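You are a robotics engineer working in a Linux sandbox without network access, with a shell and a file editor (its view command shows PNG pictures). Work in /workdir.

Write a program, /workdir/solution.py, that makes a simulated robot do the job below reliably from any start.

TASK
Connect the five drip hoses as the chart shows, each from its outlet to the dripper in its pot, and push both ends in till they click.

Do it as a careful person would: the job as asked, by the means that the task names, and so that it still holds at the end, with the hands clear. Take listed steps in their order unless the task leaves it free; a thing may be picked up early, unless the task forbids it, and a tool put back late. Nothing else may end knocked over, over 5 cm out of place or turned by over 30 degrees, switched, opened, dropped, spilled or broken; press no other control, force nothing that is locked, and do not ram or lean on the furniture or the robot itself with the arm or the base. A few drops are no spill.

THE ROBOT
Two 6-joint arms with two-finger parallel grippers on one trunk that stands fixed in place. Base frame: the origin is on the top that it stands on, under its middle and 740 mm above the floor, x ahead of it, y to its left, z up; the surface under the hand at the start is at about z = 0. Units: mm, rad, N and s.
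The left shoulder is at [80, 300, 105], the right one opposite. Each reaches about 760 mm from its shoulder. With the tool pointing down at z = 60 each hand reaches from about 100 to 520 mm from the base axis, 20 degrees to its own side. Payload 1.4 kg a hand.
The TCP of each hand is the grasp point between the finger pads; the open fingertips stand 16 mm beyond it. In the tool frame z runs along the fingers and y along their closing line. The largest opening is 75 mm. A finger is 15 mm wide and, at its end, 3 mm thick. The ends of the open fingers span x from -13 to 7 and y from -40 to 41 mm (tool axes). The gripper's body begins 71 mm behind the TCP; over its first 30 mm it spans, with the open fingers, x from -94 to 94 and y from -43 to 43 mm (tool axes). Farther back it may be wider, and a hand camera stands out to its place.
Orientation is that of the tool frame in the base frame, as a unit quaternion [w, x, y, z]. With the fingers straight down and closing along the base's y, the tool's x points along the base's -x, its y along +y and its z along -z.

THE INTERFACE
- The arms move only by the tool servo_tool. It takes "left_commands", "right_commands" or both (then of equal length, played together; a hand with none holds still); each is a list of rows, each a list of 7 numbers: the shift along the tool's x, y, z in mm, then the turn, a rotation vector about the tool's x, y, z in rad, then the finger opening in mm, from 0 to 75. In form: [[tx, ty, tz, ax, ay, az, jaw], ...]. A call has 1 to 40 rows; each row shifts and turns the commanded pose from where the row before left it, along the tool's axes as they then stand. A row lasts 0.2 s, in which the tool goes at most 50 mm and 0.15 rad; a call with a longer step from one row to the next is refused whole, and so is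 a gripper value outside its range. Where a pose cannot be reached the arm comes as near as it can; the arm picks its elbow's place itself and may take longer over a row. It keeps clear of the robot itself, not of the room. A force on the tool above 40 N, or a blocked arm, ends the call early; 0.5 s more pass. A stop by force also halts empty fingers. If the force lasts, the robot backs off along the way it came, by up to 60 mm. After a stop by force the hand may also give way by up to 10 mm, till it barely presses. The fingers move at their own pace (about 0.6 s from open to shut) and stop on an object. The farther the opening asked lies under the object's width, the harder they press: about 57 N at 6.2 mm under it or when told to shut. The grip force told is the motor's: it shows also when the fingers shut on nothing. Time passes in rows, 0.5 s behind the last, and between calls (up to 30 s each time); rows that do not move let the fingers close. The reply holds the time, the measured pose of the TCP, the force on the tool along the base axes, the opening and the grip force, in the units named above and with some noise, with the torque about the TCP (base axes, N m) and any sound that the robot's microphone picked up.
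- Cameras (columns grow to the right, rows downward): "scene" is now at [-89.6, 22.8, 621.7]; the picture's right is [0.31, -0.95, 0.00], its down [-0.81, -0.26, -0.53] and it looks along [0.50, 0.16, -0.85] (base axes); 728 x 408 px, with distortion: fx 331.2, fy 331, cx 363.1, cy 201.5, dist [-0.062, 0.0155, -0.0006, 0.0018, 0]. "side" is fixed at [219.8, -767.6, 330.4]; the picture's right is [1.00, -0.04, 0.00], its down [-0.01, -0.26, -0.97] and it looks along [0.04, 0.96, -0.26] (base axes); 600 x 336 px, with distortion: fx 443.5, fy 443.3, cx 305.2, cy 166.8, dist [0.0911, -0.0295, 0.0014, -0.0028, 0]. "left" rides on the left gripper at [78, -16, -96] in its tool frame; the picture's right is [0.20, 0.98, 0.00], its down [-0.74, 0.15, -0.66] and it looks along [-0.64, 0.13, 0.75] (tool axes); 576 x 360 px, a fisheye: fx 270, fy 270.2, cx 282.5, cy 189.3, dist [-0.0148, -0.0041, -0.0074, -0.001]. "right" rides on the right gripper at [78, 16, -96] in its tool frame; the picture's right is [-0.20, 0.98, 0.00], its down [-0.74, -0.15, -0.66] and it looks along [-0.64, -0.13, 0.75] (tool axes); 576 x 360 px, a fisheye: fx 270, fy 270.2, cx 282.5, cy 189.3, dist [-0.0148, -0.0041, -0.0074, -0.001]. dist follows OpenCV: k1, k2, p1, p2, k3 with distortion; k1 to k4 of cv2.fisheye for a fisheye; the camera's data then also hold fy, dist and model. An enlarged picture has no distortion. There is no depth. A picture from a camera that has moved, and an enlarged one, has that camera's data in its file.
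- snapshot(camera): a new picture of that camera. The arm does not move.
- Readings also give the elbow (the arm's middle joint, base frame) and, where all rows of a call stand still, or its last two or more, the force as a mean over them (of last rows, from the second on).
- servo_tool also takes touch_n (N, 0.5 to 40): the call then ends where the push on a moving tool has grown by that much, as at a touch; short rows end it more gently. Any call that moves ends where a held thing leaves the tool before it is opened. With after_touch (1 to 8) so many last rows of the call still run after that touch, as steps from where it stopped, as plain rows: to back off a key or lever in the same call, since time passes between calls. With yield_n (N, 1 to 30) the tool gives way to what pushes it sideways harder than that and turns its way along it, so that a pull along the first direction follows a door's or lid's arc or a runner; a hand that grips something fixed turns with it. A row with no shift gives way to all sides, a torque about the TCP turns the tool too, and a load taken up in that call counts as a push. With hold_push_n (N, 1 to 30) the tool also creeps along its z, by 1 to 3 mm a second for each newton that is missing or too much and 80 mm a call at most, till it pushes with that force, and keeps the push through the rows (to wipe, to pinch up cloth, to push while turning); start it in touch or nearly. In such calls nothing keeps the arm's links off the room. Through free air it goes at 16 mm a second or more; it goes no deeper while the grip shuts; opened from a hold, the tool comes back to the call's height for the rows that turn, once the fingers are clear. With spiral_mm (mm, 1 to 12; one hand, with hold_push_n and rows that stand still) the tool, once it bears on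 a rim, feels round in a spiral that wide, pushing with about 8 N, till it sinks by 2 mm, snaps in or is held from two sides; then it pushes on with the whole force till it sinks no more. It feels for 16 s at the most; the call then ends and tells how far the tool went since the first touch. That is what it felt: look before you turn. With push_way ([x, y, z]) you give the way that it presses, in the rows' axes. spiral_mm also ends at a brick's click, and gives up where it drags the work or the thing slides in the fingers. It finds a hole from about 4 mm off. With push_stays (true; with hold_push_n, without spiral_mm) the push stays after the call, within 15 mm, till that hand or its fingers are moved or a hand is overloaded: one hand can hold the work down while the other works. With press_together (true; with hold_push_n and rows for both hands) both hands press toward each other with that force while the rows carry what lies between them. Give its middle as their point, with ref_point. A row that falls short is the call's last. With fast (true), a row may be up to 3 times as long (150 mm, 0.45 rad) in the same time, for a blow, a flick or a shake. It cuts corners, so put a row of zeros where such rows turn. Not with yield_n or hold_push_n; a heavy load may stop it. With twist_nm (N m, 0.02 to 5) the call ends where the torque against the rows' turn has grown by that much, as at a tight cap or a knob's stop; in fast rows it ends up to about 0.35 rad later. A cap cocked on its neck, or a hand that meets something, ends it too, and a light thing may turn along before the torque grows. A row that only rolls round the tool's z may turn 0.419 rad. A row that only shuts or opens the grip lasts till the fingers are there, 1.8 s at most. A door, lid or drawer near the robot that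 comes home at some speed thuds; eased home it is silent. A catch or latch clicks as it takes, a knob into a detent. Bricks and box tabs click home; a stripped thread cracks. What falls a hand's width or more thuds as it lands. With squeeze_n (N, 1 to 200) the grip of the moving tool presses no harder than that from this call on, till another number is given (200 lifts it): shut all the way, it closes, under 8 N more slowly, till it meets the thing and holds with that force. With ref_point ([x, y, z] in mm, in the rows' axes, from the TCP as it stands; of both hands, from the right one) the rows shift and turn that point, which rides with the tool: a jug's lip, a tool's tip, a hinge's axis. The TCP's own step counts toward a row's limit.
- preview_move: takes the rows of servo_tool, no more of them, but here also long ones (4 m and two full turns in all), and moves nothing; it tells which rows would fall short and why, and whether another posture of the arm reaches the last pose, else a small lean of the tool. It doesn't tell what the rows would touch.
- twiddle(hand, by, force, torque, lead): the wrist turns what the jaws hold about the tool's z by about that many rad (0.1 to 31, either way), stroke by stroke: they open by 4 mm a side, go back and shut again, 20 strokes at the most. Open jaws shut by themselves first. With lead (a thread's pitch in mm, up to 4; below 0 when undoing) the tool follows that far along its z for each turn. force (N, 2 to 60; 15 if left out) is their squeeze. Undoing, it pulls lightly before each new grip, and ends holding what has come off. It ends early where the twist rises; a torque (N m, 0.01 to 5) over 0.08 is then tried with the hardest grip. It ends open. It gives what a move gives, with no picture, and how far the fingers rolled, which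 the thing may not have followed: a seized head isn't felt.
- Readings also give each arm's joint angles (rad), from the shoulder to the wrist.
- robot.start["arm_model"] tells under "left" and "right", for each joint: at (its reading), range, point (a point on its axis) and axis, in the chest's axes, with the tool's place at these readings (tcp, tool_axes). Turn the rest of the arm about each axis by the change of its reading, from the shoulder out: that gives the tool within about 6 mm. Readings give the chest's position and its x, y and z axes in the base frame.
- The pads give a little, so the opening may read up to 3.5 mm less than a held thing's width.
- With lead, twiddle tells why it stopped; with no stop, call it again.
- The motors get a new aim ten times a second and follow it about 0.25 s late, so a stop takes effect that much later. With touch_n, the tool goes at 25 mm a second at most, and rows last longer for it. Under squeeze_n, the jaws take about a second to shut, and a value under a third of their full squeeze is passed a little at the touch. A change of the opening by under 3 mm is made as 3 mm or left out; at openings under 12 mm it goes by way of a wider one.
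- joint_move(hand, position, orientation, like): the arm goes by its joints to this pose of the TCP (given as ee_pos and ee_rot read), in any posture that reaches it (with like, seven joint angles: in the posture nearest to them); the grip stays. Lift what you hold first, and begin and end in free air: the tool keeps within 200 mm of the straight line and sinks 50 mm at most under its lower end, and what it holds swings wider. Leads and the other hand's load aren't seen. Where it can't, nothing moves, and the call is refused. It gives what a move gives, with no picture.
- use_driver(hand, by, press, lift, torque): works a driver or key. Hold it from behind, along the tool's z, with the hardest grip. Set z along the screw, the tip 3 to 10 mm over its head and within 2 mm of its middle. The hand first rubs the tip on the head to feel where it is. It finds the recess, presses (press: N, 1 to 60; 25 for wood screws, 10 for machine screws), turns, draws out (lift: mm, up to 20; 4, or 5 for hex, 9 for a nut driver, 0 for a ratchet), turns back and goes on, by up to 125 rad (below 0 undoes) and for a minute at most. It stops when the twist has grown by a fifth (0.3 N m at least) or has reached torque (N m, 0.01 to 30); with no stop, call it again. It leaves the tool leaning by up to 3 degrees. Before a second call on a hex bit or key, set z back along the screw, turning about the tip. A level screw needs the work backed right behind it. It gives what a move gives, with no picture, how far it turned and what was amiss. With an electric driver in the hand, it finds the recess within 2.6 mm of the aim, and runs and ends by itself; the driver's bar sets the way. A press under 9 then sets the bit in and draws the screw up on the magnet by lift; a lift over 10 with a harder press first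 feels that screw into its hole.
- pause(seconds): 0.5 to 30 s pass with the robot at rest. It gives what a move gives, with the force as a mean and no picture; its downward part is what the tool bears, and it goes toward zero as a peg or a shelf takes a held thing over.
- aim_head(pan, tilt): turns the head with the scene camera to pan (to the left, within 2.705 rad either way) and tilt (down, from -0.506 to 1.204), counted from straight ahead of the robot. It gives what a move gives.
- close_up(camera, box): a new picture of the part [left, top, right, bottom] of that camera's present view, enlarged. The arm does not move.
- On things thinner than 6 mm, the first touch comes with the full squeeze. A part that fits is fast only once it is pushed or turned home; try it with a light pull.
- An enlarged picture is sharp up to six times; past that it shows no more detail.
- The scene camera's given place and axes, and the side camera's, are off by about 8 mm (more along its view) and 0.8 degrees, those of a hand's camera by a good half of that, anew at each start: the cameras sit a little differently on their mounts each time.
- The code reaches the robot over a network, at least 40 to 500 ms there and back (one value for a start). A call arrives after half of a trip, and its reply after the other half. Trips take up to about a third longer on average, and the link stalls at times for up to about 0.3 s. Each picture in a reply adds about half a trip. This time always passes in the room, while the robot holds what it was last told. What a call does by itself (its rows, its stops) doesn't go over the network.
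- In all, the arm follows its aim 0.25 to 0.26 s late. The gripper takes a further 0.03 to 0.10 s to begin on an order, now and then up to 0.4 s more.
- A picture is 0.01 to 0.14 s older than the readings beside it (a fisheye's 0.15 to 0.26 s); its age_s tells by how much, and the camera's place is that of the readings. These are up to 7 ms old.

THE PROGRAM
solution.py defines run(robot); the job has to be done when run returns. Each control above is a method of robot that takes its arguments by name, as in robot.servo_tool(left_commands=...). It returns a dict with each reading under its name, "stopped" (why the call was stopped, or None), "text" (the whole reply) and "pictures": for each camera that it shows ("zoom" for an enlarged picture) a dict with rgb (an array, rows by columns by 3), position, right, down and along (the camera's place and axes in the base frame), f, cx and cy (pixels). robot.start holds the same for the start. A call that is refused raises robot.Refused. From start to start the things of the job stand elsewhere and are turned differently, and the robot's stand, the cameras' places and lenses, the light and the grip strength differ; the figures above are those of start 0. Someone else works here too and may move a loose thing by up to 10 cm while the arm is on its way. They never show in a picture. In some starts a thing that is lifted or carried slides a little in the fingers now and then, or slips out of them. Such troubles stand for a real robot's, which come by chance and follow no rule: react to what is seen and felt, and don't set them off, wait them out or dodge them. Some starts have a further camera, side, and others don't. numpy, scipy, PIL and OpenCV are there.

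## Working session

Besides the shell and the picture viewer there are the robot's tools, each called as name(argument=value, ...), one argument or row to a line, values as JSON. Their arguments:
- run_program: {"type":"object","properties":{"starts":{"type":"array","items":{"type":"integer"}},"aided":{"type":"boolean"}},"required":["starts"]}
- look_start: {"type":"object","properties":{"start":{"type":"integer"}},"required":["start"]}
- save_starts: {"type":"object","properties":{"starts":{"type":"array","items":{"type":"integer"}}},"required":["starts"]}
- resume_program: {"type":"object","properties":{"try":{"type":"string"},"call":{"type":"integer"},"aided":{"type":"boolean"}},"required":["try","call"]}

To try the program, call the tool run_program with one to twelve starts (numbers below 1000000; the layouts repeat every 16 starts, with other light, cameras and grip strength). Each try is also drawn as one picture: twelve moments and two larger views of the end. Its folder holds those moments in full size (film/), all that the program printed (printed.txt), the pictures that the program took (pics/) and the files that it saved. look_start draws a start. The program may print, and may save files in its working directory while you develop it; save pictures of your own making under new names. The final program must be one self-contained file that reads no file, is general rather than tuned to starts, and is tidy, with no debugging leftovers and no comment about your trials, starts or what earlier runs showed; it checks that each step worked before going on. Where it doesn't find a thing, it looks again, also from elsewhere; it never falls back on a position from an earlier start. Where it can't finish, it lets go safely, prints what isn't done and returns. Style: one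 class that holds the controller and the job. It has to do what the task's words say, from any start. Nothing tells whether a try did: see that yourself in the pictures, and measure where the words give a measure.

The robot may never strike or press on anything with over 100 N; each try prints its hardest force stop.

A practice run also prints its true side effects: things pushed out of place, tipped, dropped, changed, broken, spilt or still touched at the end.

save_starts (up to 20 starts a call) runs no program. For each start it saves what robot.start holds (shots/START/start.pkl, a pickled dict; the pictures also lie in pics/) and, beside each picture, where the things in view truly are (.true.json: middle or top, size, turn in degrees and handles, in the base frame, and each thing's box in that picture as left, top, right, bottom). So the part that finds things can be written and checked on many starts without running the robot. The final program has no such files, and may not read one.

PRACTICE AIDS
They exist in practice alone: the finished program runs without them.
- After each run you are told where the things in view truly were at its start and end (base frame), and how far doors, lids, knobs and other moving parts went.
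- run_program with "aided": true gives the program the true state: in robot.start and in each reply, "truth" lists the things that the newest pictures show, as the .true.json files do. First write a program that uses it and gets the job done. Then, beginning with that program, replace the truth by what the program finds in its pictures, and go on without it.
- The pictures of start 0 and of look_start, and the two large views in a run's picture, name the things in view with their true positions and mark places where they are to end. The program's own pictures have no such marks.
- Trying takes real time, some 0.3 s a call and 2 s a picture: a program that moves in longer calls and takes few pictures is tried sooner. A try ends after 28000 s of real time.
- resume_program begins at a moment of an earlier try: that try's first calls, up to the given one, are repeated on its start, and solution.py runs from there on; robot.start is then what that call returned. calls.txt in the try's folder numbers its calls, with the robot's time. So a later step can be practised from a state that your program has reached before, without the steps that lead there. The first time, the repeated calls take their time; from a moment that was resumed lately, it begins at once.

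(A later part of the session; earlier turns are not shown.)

```bash
cd /workdir && cat dev/base.py && ls dev runs tmp | head -100
```

```text
import numpy as np, cv2, json, os, sys, time
from scipy.spatial.transform import Rotation as Rot
np.set_printoptions(precision=2, suppress=True, linewidth=160)
UP=np.array([0,0,1.0])
def unit(v):
    v=np.asarray(v,float); return v/np.linalg.norm(v,axis=-1,keepdims=True)
def rotv(v): return cv2.Rodrigues(np.asarray(v,float))[0]
def logr(R): return Rot.from_matrix(R).as_rotvec()
def qmat(q): return Rot.from_quat([q[1],q[2],q[3],q[0]]).as_matrix()
def mquat(R):
    x,y,z,w=Rot.from_matrix(R).as_quat(); return [float(w),float(x),float(y),float(z)]
class Cam:
    def __init__(s,p):
        s.rgb=p.get('rgb'); s.pos=np.array(p['position'],float)
        R=np.array([p['right'],p['down'],p['along']],float).T
        u,_,vt=np.linalg.svd(R); s.R=u@vt
        s.f=np.array([p['f'],p.get('fy',p['f'])]); s.c=np.array([p['cx'],p['cy']])
        s.dist=np.array(p['dist'],float) if p.get('dist') is not None else None
        s.fish=p.get('model')=='fisheye'
    def project(s,P):
        X=(np.asarray(P,float)-s.pos)@s.R
        if s.fish:
            r=np.hypot(X[...,0],X[...,1])+1e-9; th=np.arctan2(r,X[...,2]); t2=th*th; k=s.dist
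            d=th*(1+t2*(k[0]+t2*(k[1]+t2*(k[2]+t2*k[3]))))
            return X[...,:2]*(d/r)[...,None]*s.f+s.c
        x=X[...,0]/X[...,2]; y=X[...,1]/X[...,2]
        if s.dist is not None:
            k1,k2,p1,p2,k3=s.dist; r2=x*x+y*y; g=1+r2*(k1+r2*(k2+r2*k3))
            x,y=x*g+2*p1*x*y+p2*(r2+2*x*x), y*g+p1*(r2+2*y*y)+2*p2*x*y
        return np.stack([x,y],-1)*s.f+s.c
    def ray(s,uv):
        m=(np.asarray(uv,float)-s.c)/s.f
        if s.fish:
            d=np.hypot(m[...,0],m[...,1])+1e-9; th=d.copy(); k=s.dist
            for _ in range(8):
                t2=th*th; th=d/(1+t2*(k[0]+t2*(k[1]+t2*(k[2]+t2*k[3]))))
            X=np.concatenate([m*(np.sin(th)/d)[...,None],np.cos(th)[...,None]],-1)
        else:
            x,y=m[...,0],m[...,1]
            if s.dist is not None:
                k1,k2,p1,p2,k3=s.dist
                for _ in range(8):
                    r2=x*x+y*y; g=1+r2*(k1+r2*(k2+r2*k3))
                    x,y=(m[...,0]-2*p1*x*y-p2*(r2+2*x*x))/g,(m[...,1]-p1*(r2+2*y*y)-2*p2*x*y)/g
            X=unit(np.stack([x,y,np.ones_like(x)],-1))
        return X@s.R.T
    def at_z(s,uv,z):
        d=s.ray(uv); return s.pos+d*((z-s.pos[2])/d[...,2])[...,None]
def tri(rays):
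    A=np.zeros((3,3)); b=np.zeros(3)
    for o,d in rays:
        M=np.eye(3)-np.outer(d,d); A+=M; b+=M@o
    P=np.linalg.solve(A,b)
    return P,[np.linalg.norm(np.cross(P-o,d)) for o,d in rays]
def loadcam(path):
    p=json.load(open(path[:-4]+'.json')); p['rgb']=cv2.imread(path)[...,::-1].copy(); return Cam(p)
IDX=[0,1,3,4,5,6]
class Kin:
    def __init__(s,m,chest):
        s.at=np.array(m['at'])[IDX]; s.rng=np.array(m['range'])[IDX]
        s.pt=np.array(m['point'])[IDX]+chest; s.ax=unit(np.array(m['axis'])[IDX])
        s.tcp=np.array(m['tcp'])+chest; u,_,vt=np.linalg.svd(np.array(m['tool_axes']).T); s.R0=u@vt
    def fk(s,q,full=False):
        R=np.eye(3); t=np.zeros(3); pts=[]; axs=[]
        for i in range(6):
            pts.append(R@s.pt[i]+t); axs.append(R@s.ax[i])
            Ri=rotv(s.ax[i]*(q[i]-s.at[i])); t=t+R@(s.pt[i]-Ri@s.pt[i]); R=R@Ri
        if full: return R@s.tcp+t,R@s.R0,np.array(pts),np.array(axs)
        return R@s.tcp+t,R@s.R0
    def jac(s,q):
        p,R,pts,axs=s.fk(q,True)
        return np.vstack([np.cross(axs,p-pts).T,axs.T])
    def ik(s,p,R,q0,lim=False):
        q=np.array(q0,float)
        for _ in range(60):
            pp,RR,pts,axs=s.fk(q,True)
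            e=np.r_[p-pp,200*cv2.Rodrigues(R@RR.T)[0].ravel()]
            if np.linalg.norm(e)<0.05: break
            J=np.vstack([np.cross(axs,pp-pts).T,200*axs.T])
            dq=np.linalg.solve(J.T@J+25*np.eye(6),J.T@e)
            q+=dq/max(1,np.abs(dq).max()/0.4)
            if lim: q=np.clip(q,s.rng[:,0],s.rng[:,1])
        return q,np.linalg.norm(e)
    def margin(s,q): return np.minimum(q-s.rng[:,0],s.rng[:,1]-q)
class Rig:
    def __init__(s,robot):
        s.robot=robot; s.r=robot.start
        s.cmd={h:s.pose(h) for h in('left','right')}; s.jaw={h:75.0 for h in s.cmd}
        if 'arm_model' in robot.start:
            s.kin={h:Kin(robot.start['arm_model'][h],np.array(robot.start['chest position'])) for h in s.cmd}
    def pose(s,h): return np.array(s.r[h+'_ee_pos']),qmat(s.r[h+'_ee_rot'])
    def q(s,h): return np.array(s.r[h+'_joint angles'])[IDX]
    def rows(s,p0,R0,p,R,jaw,v=40,w=0.13):
        rv=logr(R0.T@R); n=int(max(1,np.ceil(np.linalg.norm(p-p0)/v),np.ceil(np.linalg.norm(rv)/w)))
        return [[*map(float,(R0@rotv(rv*i/n)).T@(p-p0)/n),*map(float,rv/n),float(jaw)] for i in range(n)]
    def go(s,h,p,R=None,jaw=None,v=40,w=0.13,still=0,**kw):
        p0,R0=s.cmd[h]; R=R0 if R is None else R; p=np.array(p,float)
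        if jaw is not None: s.jaw[h]=jaw
        rows=s.rows(p0,R0,p,R,s.jaw[h],v,w)+[[0,0,0,0,0,0,float(s.jaw[h])]]*still
        s.r=s.robot.servo_tool(**{h+'_commands':rows},**kw); s.cmd[h]=(p,R)
        s.show(h); return s.r
    def show(s,h,tag=''):
        p,R=s.pose(h); pc,Rc=s.cmd[h]
        print(tag,h,'t',s.r['t'],'p',p,'err',p-pc,np.degrees(logr(R@Rc.T)),'F',s.r[h+'_wrist_force'],'w',s.r[h+'_grip_width'],s.r[h+'_grasp_force'],'q',s.q(h),s.r['stopped'],list(s.r['pictures']))
    def snap(s,c): return Cam(s.robot.snapshot(camera=c)['pictures'][c])
    def zoom(s,c,box):
        W,H={'scene':(728,408),'side':(600,336)}.get(c,(576,360)); b=np.array(box,float)
        b[0::2]+=max(0,-b[0])-max(0,b[2]-W); b[1::2]+=max(0,-b[1])-max(0,b[3]-H)
        return Cam(s.robot.close_up(camera=c,box=[int(x) for x in b])['pictures']['zoom'])
def frame(z,x):
    z=unit(z); x=np.asarray(x,float); x=unit(x-z*(x@z)); return np.array([x,np.cross(z,x),z]).T
def pick_R(a,th):
    a=unit([a[0],a[1],0]); c,s=np.cos(th),np.sin(th)
    return frame(c*a-s*UP,s*a+c*UP)
def plug_R(az,th):
    h=np.array([np.cos(az),np.sin(az),0]); c,s=np.cos(th),np.sin(th)
    return frame(s*h-c*UP,-s*UP-c*h)
def solve(k,p,R):
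    best=None
    sg=np.sign(k.ax[0][2]); W=p+R@np.array([-44,0,-165.])
    az=np.arctan2(W[1]-k.pt[0][1],W[0]-k.pt[0][0])
    for q5 in (0.8,-0.5):
      for q7 in (0,1.5,-1.5):
        q,e=k.ik(p,R,[az*sg,0.2,1.7,q5,1.57,q7],lim=True)
        if e<0.5: return q,e
        if best is None or e<best[1]: best=(q,e)
    return best
def jgo(s,h,p,R,jaw=None,still=0,**kw):
    k=s.kin[h]; q1,e=solve(k,np.array(p,float),R); assert e<0.5,('unreachable',p,e)
    p0,R0=s.cmd[h]; q0,_=k.ik(p0,R0,s.q(h))
    if jaw is not None: s.jaw[h]=jaw
    n=2
    while True:
        P=[(p0,R0)]+[k.fk(q0+(q1-q0)*i/n) for i in range(1,n+1)]
        rows=[[*map(float,A.T@(b-a)),*map(float,logr(A.T@B)),float(s.jaw[h])] for (a,A),(b,B) in zip(P,P[1:])]
        r=np.array(rows)
        if np.linalg.norm(r[:,:3],axis=1).max()<40 and np.linalg.norm(r[:,3:6],axis=1).max()<0.14: break
        n+=1
    s.r=s.robot.servo_tool(**{h+'_commands':rows+[[0,0,0,0,0,0,float(s.jaw[h])]]*still},**kw); s.cmd[h]=P[-1]; s.show(h,'zmin %d'%min(a[2] for a,_ in P))
Rig.jgo=jgo
def notes(r): return [l for l in r['text'].split('\n') if not any(l.startswith(k) for k in ('t:','left_','right_','chest','head pan','stops so')) and 'joints allow' not in l]
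def zoom_at(s,c,P,half=45):
    p=s.robot.snapshot(camera=c)['pictures'][c] if not hasattr(s,'nosnap') else None
    cam=Cam(p); u=cam.project(P); hw=half*1.6
    return cam,s.zoom(c,[u[0]-hw,u[1]-half,u[0]+hw,u[1]+half])
Rig.zoom_at=zoom_at
def resume(robot,start=0):
    import pickle
    d=pickle.load(open(f'/workdir/shots/{start}/start.pkl','rb'))
    g=Rig(robot); g.kin={h:Kin(d['arm_model'][h],np.array(d['chest position'])) for h in g.cmd}
    return g
def truth(r,name): return [(t['centre'],t.get('yaw'),t.get('tilt')) for t in r['truth'] if t['name']==name+' hose connector']
KP=np.array([80,80,80,10,10,10.])
def qfit(s,h):
    return s.kin[h].ik(*s.pose(h),s.q(h))[0]
def qgo(s,h,qs,still=0,**kw):
    k=s.kin[h]; P=[s.cmd[h]]+[k.fk(q) for q in qs]; rows=[]
    for (a,A),(b,B) in zip(P,P[1:]): rows+=s.rows(a,A,b,B,s.jaw[h])
    s.r=s.robot.servo_tool(**{h+'_commands':rows+[[0,0,0,0,0,0,float(s.jaw[h])]]*still},**kw); s.cmd[h]=P[-1]
Rig.qfit=qfit; Rig.qgo=qgo
def conn(r,name,near):
    T=truth(r,name); return min(T,key=lambda t:np.linalg.norm(np.array(t[0])-near))
dev:
base.py
e1.py
e2.py
e3.py
e4.py
e5.py
e6.py
last.sh
mk.sh

runs:
002_start0
003_start0
004_start0
005_start0
006_start0
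007_start0
008_start0
009_start0
010_start0
011_start0
012_start0
013_start0
014_start0
015_start0
015_start1
015_start19
015_start2

tmp:
a.png
b.png
c.png
m.py
mont.py
```

```bash
cd /workdir && cat dev/e6.py && cat dev/e5.py && cat dev/mk.sh dev/last.sh tmp/mont.py && ls runs/015_start0 runs/015_start0/pics | head -100
```

```text
def run(robot):
    import pickle
    g=Rig(robot); L=[]; rng=np.random.default_rng(1)
    robot.aim_head(pan=0.0,tilt=0.95)
    for h,s in(('left',1),('right',-1)):
        g.go(h,g.cmd[h][0]+[0,0,25]); g.jgo(h,[330,s*300,190],plug_R(0,np.radians(30))); g.jgo(h,[180,s*520,190],plug_R(s*1.0,np.radians(30)))
    c=g.snap('scene')
    def rec(tag,p):
        L.append((tag,{k:v for k,v in p.items() if k!='rgb'},{k:v for k,v in g.r.items() if k not in('pictures','text')}))
    for b in ([140,120,330,260],[270,120,460,260],[400,120,590,260]):
        g.zoom('scene',b)
    for h,s in(('left',1),('right',-1)):
        poses=[]
        for (x,y,z,az,th) in [(300,200,200,0,25),(330,60,200,-30,30),(380,0,230,-40,45),(330,100,180,-60,40),(330,0,170,0,45),(400,-60,190,-20,60),(400,60,190,10,62),(330,130,180,-30,62),(300,-50,160,-50,50),(260,100,160,20,35)]:
            poses.append(([x,s*y,z],plug_R(np.radians(az*s),np.radians(th))))
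        for (x,y,z,az,th) in [(250,100,120,130,80),(270,150,110,90,70),(250,250,120,90,65),(250,300,130,70,65),(270,200,80,90,62),(280,120,70,110,62),(220,200,120,180,85),(200,100,130,150,90)]:
            a=np.radians(az*s); poses.append(([x,s*y,z],pick_R([np.cos(a),np.sin(a)],np.radians(th))))
        for p,R in poses:
            if solve(g.kin[h],np.array(p,float),R)[1]>0.5: print('skip',p); continue
            g.jgo(h,p,R,still=1); rec(h,robot.snapshot(camera=h)['pictures'][h])
        g.jgo(h,[250,s*300,170],plug_R(0,np.radians(20))); g.jgo(h,[180,s*520,190],plug_R(s*1.0,np.radians(30)))
    pickle.dump((L,{k:v for k,v in robot.start.items() if k!='pictures'}),open('cal.pkl','wb'))
    print('-'*1500)
def run(robot):
    import pickle
    g=Rig(robot); h='right'; k=g.kin[h]; L=[]
    def rec(tag):
        r=robot.pause(seconds=1); g.r=r
        qc,_=k.ik(*g.cmd[h],g.q(h)); qm,_=k.ik(*g.pose(h),g.q(h)); J=k.jac(qm)
        tau=J.T@np.r_[np.array(r[h+'_wrist_force'])/1000,r[h+'_ft_torque']]
        L.append((qc,qm,g.q(h),tau,r[h+'_wrist_force'])); print(tag,'dq',(qc-qm)*1000,'tau',tau,'F',r[h+'_wrist_force'],'fkerr',(qm-g.q(h))*1000)
    g.go(h,[330,-360,125],jaw=0)
    for P,R in [([380,-380,0],plug_R(0,np.radians(35))),([280,-400,0],pick_R([0,-1],np.radians(66))),([350,-400,0],plug_R(-1.2,np.radians(35)))]:
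        P=np.array(P,float)
        g.jgo(h,P+[0,0,90],R)
        g.r=robot.joint_move(hand=h,position=[float(x) for x in P+[0,0,60]],orientation=mquat(R)); g.cmd[h]=(P+[0,0,60],R); g.show(h,'jm'); rec('free')
        for z in (30,15,5,-5,-15,-30,-45,-15,40):
            g.go(h,P+[0,0,z],v=5); rec(z)
            if g.r['stopped']: break
    pickle.dump(L,open('k.pkl','wb'))
#!/bin/bash
cat /workdir/dev/base.py "$@" > /workdir/solution.py
#!/bin/bash
# montage of the last run's pictures: cols scale [pattern]
cd /workdir; R=$(ls -d runs/* | tail -1); rm -f tmp/a.png
F=$(ls $R/pics/*.png | grep -v /000_ | grep -E "${3:-.}"); echo $R $(for f in $F; do basename $f .png; done); python3 tmp/mont.py tmp/a.png $1 $2 $F; tail -1 $R/calls.txt
import cv2, sys, numpy as np
def mont(files, cols, out, scale=1.0):
    ims=[cv2.imread(f) for f in files]
    ims=[cv2.resize(i,None,fx=scale,fy=scale,interpolation=cv2.INTER_AREA if scale<1 else cv2.INTER_CUBIC) for i in ims]
    h=max(i.shape[0] for i in ims); w=max(i.shape[1] for i in ims)
    rows=(len(ims)+cols-1)//cols
    M=np.zeros((rows*h,cols*w,3),np.uint8)
    for k,i in enumerate(ims):
        M[k//cols*h:k//cols*h+i.shape[0],k%cols*w:k%cols*w+i.shape[1]]=i
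    cv2.imwrite(out,M)
if __name__=='__main__':
    mont(sys.argv[4:],int(sys.argv[2]),sys.argv[1],float(sys.argv[3]))
runs/015_start0:
cal.pkl
calls.txt
film
film.png
pics
printed.txt
solution.py

runs/015_start0/pics:
000_left.json
000_left.png
000_right.json
000_right.png
000_scene.json
000_scene.png
000_side.json
000_side.png
009_scene.json
009_scene.png
010_zoom.json
010_zoom.png
011_zoom.json
011_zoom.png
012_zoom.json
012_zoom.png
014_left.json
014_left.png
017_left.json
017_left.png
019_left.json
019_left.png
021_left.json
021_left.png
024_left.json
024_left.png
026_left.json
026_left.png
028_left.json
028_left.png
031_left.json
031_left.png
033_left.json
033_left.png
036_left.json
036_left.png
038_left.json
038_left.png
041_left.json
041_left.png
043_left.json
043_left.png
045_left.json
045_left.png
048_left.json
048_left.png
050_left.json
050_left.png
053_left.json
053_left.png
058_right.json
058_right.png
060_right.json
060_right.png
062_right.json
062_right.png
065_right.json
065_right.png
067_right.json
067_right.png
069_right.json
069_right.png
072_right.json
072_right.png
074_right.json
074_right.png
076_right.json
076_right.png
079_right.json
079_right.png
081_right.json
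081_right.png
084_right.json
084_right.png
086_right.json
086_right.png
088_right.json
088_right.png
091_right.json
091_right.png
093_right.json
093_right.png
096_right.json
096_right.png
```

```bash
cd /workdir && python3 tmp/mont.py tmp/a.png 2 1.2 runs/015_start0/pics/009_scene.png runs/015_start0/pics/01[012]_zoom.png && python3 tmp/mont.py tmp/b.png 3 1 $(ls runs/015_start0/pics/*_left.png | grep -v 000_ | head -12)
```

```text
(no output)
```

View /workdir/tmp/a.png

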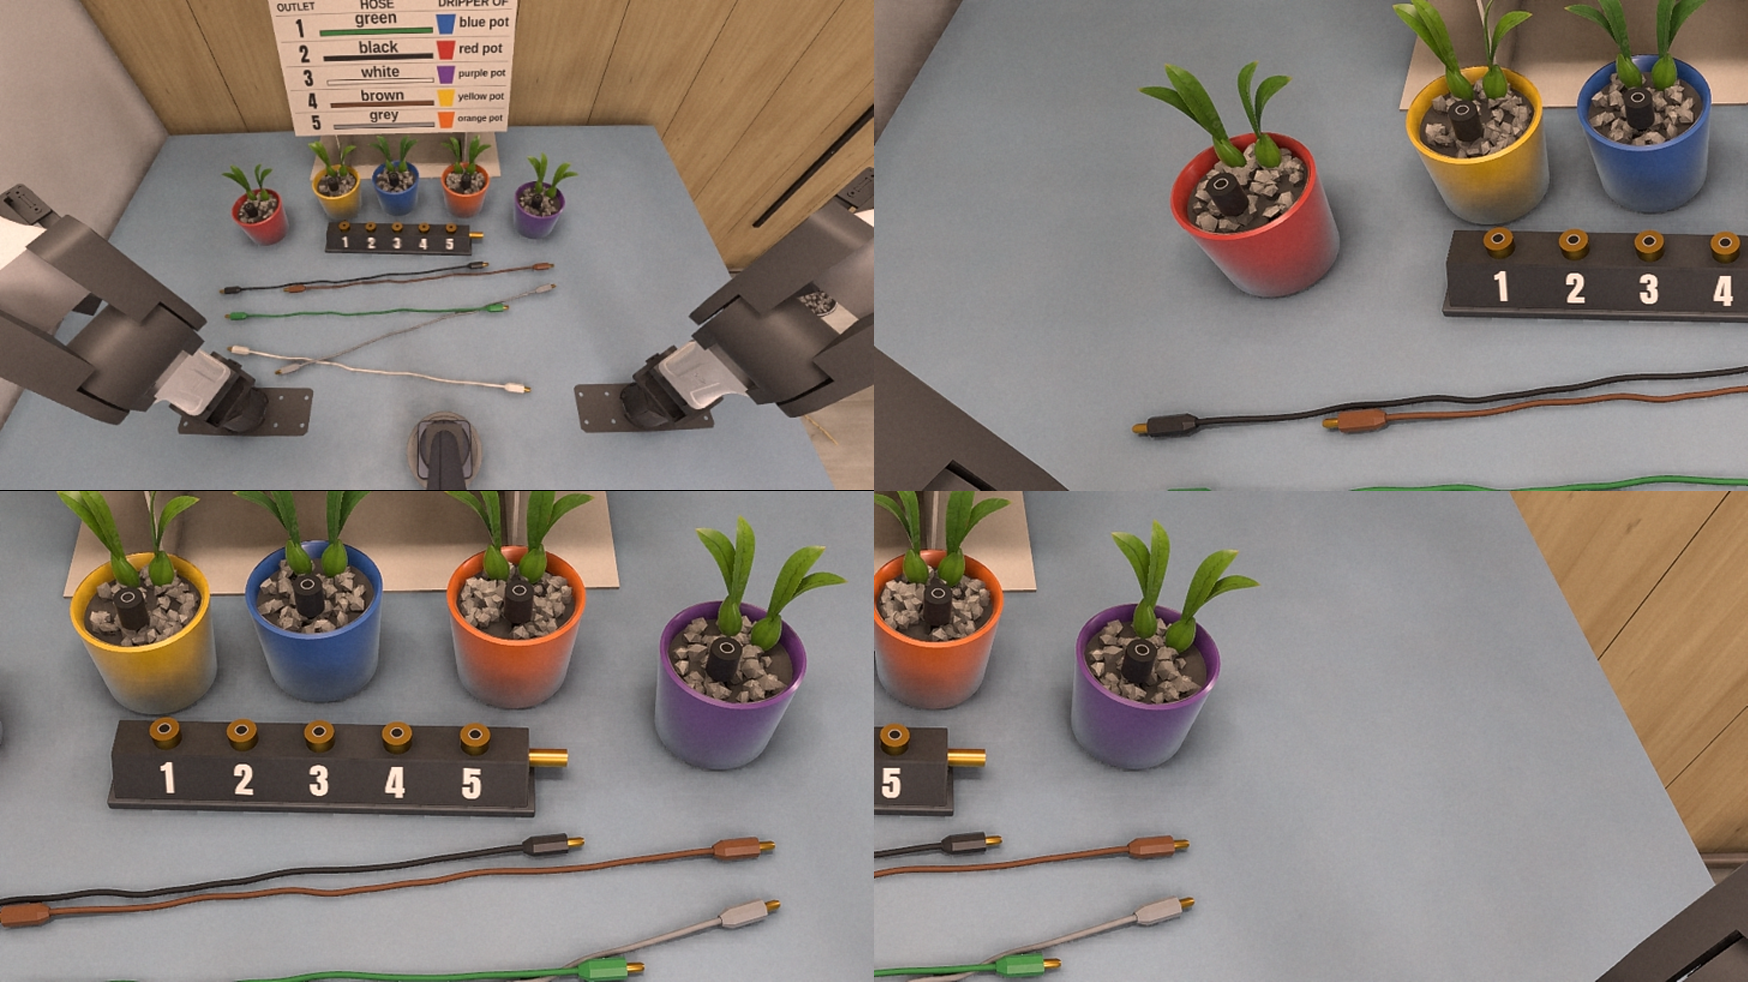

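View /workdir/tmp/b.png

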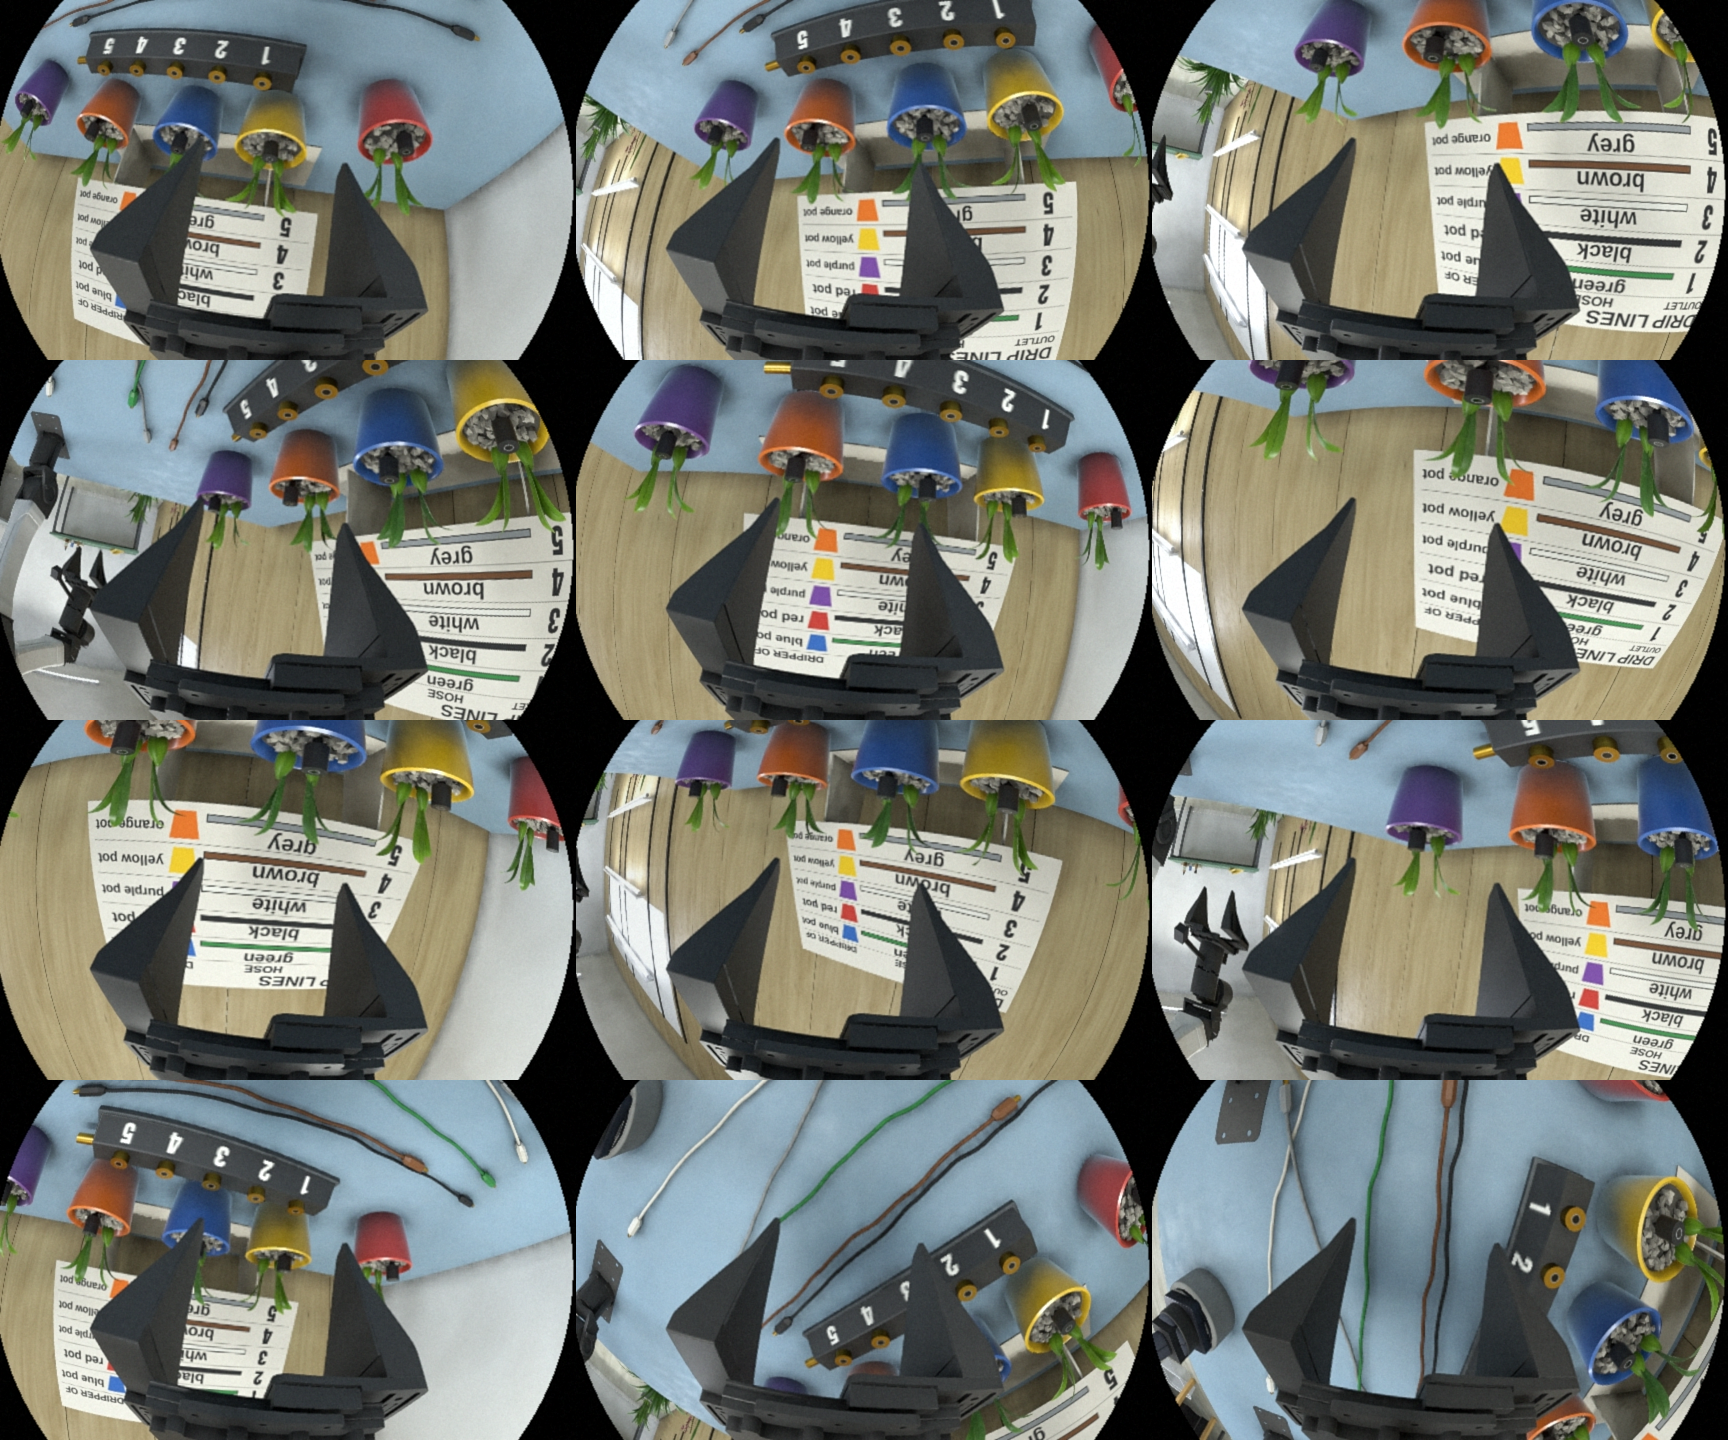

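```bash
cd /workdir && ls shots/0 shots/0/pics && python3 tmp/mont.py tmp/a.png 3 0.85 $(for i in 0 1 2 3 4 5 6 7 8 9 10 11 12 13 14 15; do ls shots/$i/pics/*scene.png; done) && python3 -c "
import json
for t in json.load(open([f for f in __import__('glob').glob('shots/0/pics/*scene.true.json')][0])): print(t)
"
```

```text
shots/0:
pics
start.pkl

shots/0/pics:
000_left.json
000_left.png
000_left.true.json
000_right.json
000_right.png
000_right.true.json
000_scene.json
000_scene.png
000_scene.true.json
000_side.json
000_side.png
000_side.true.json
time_s
things
```

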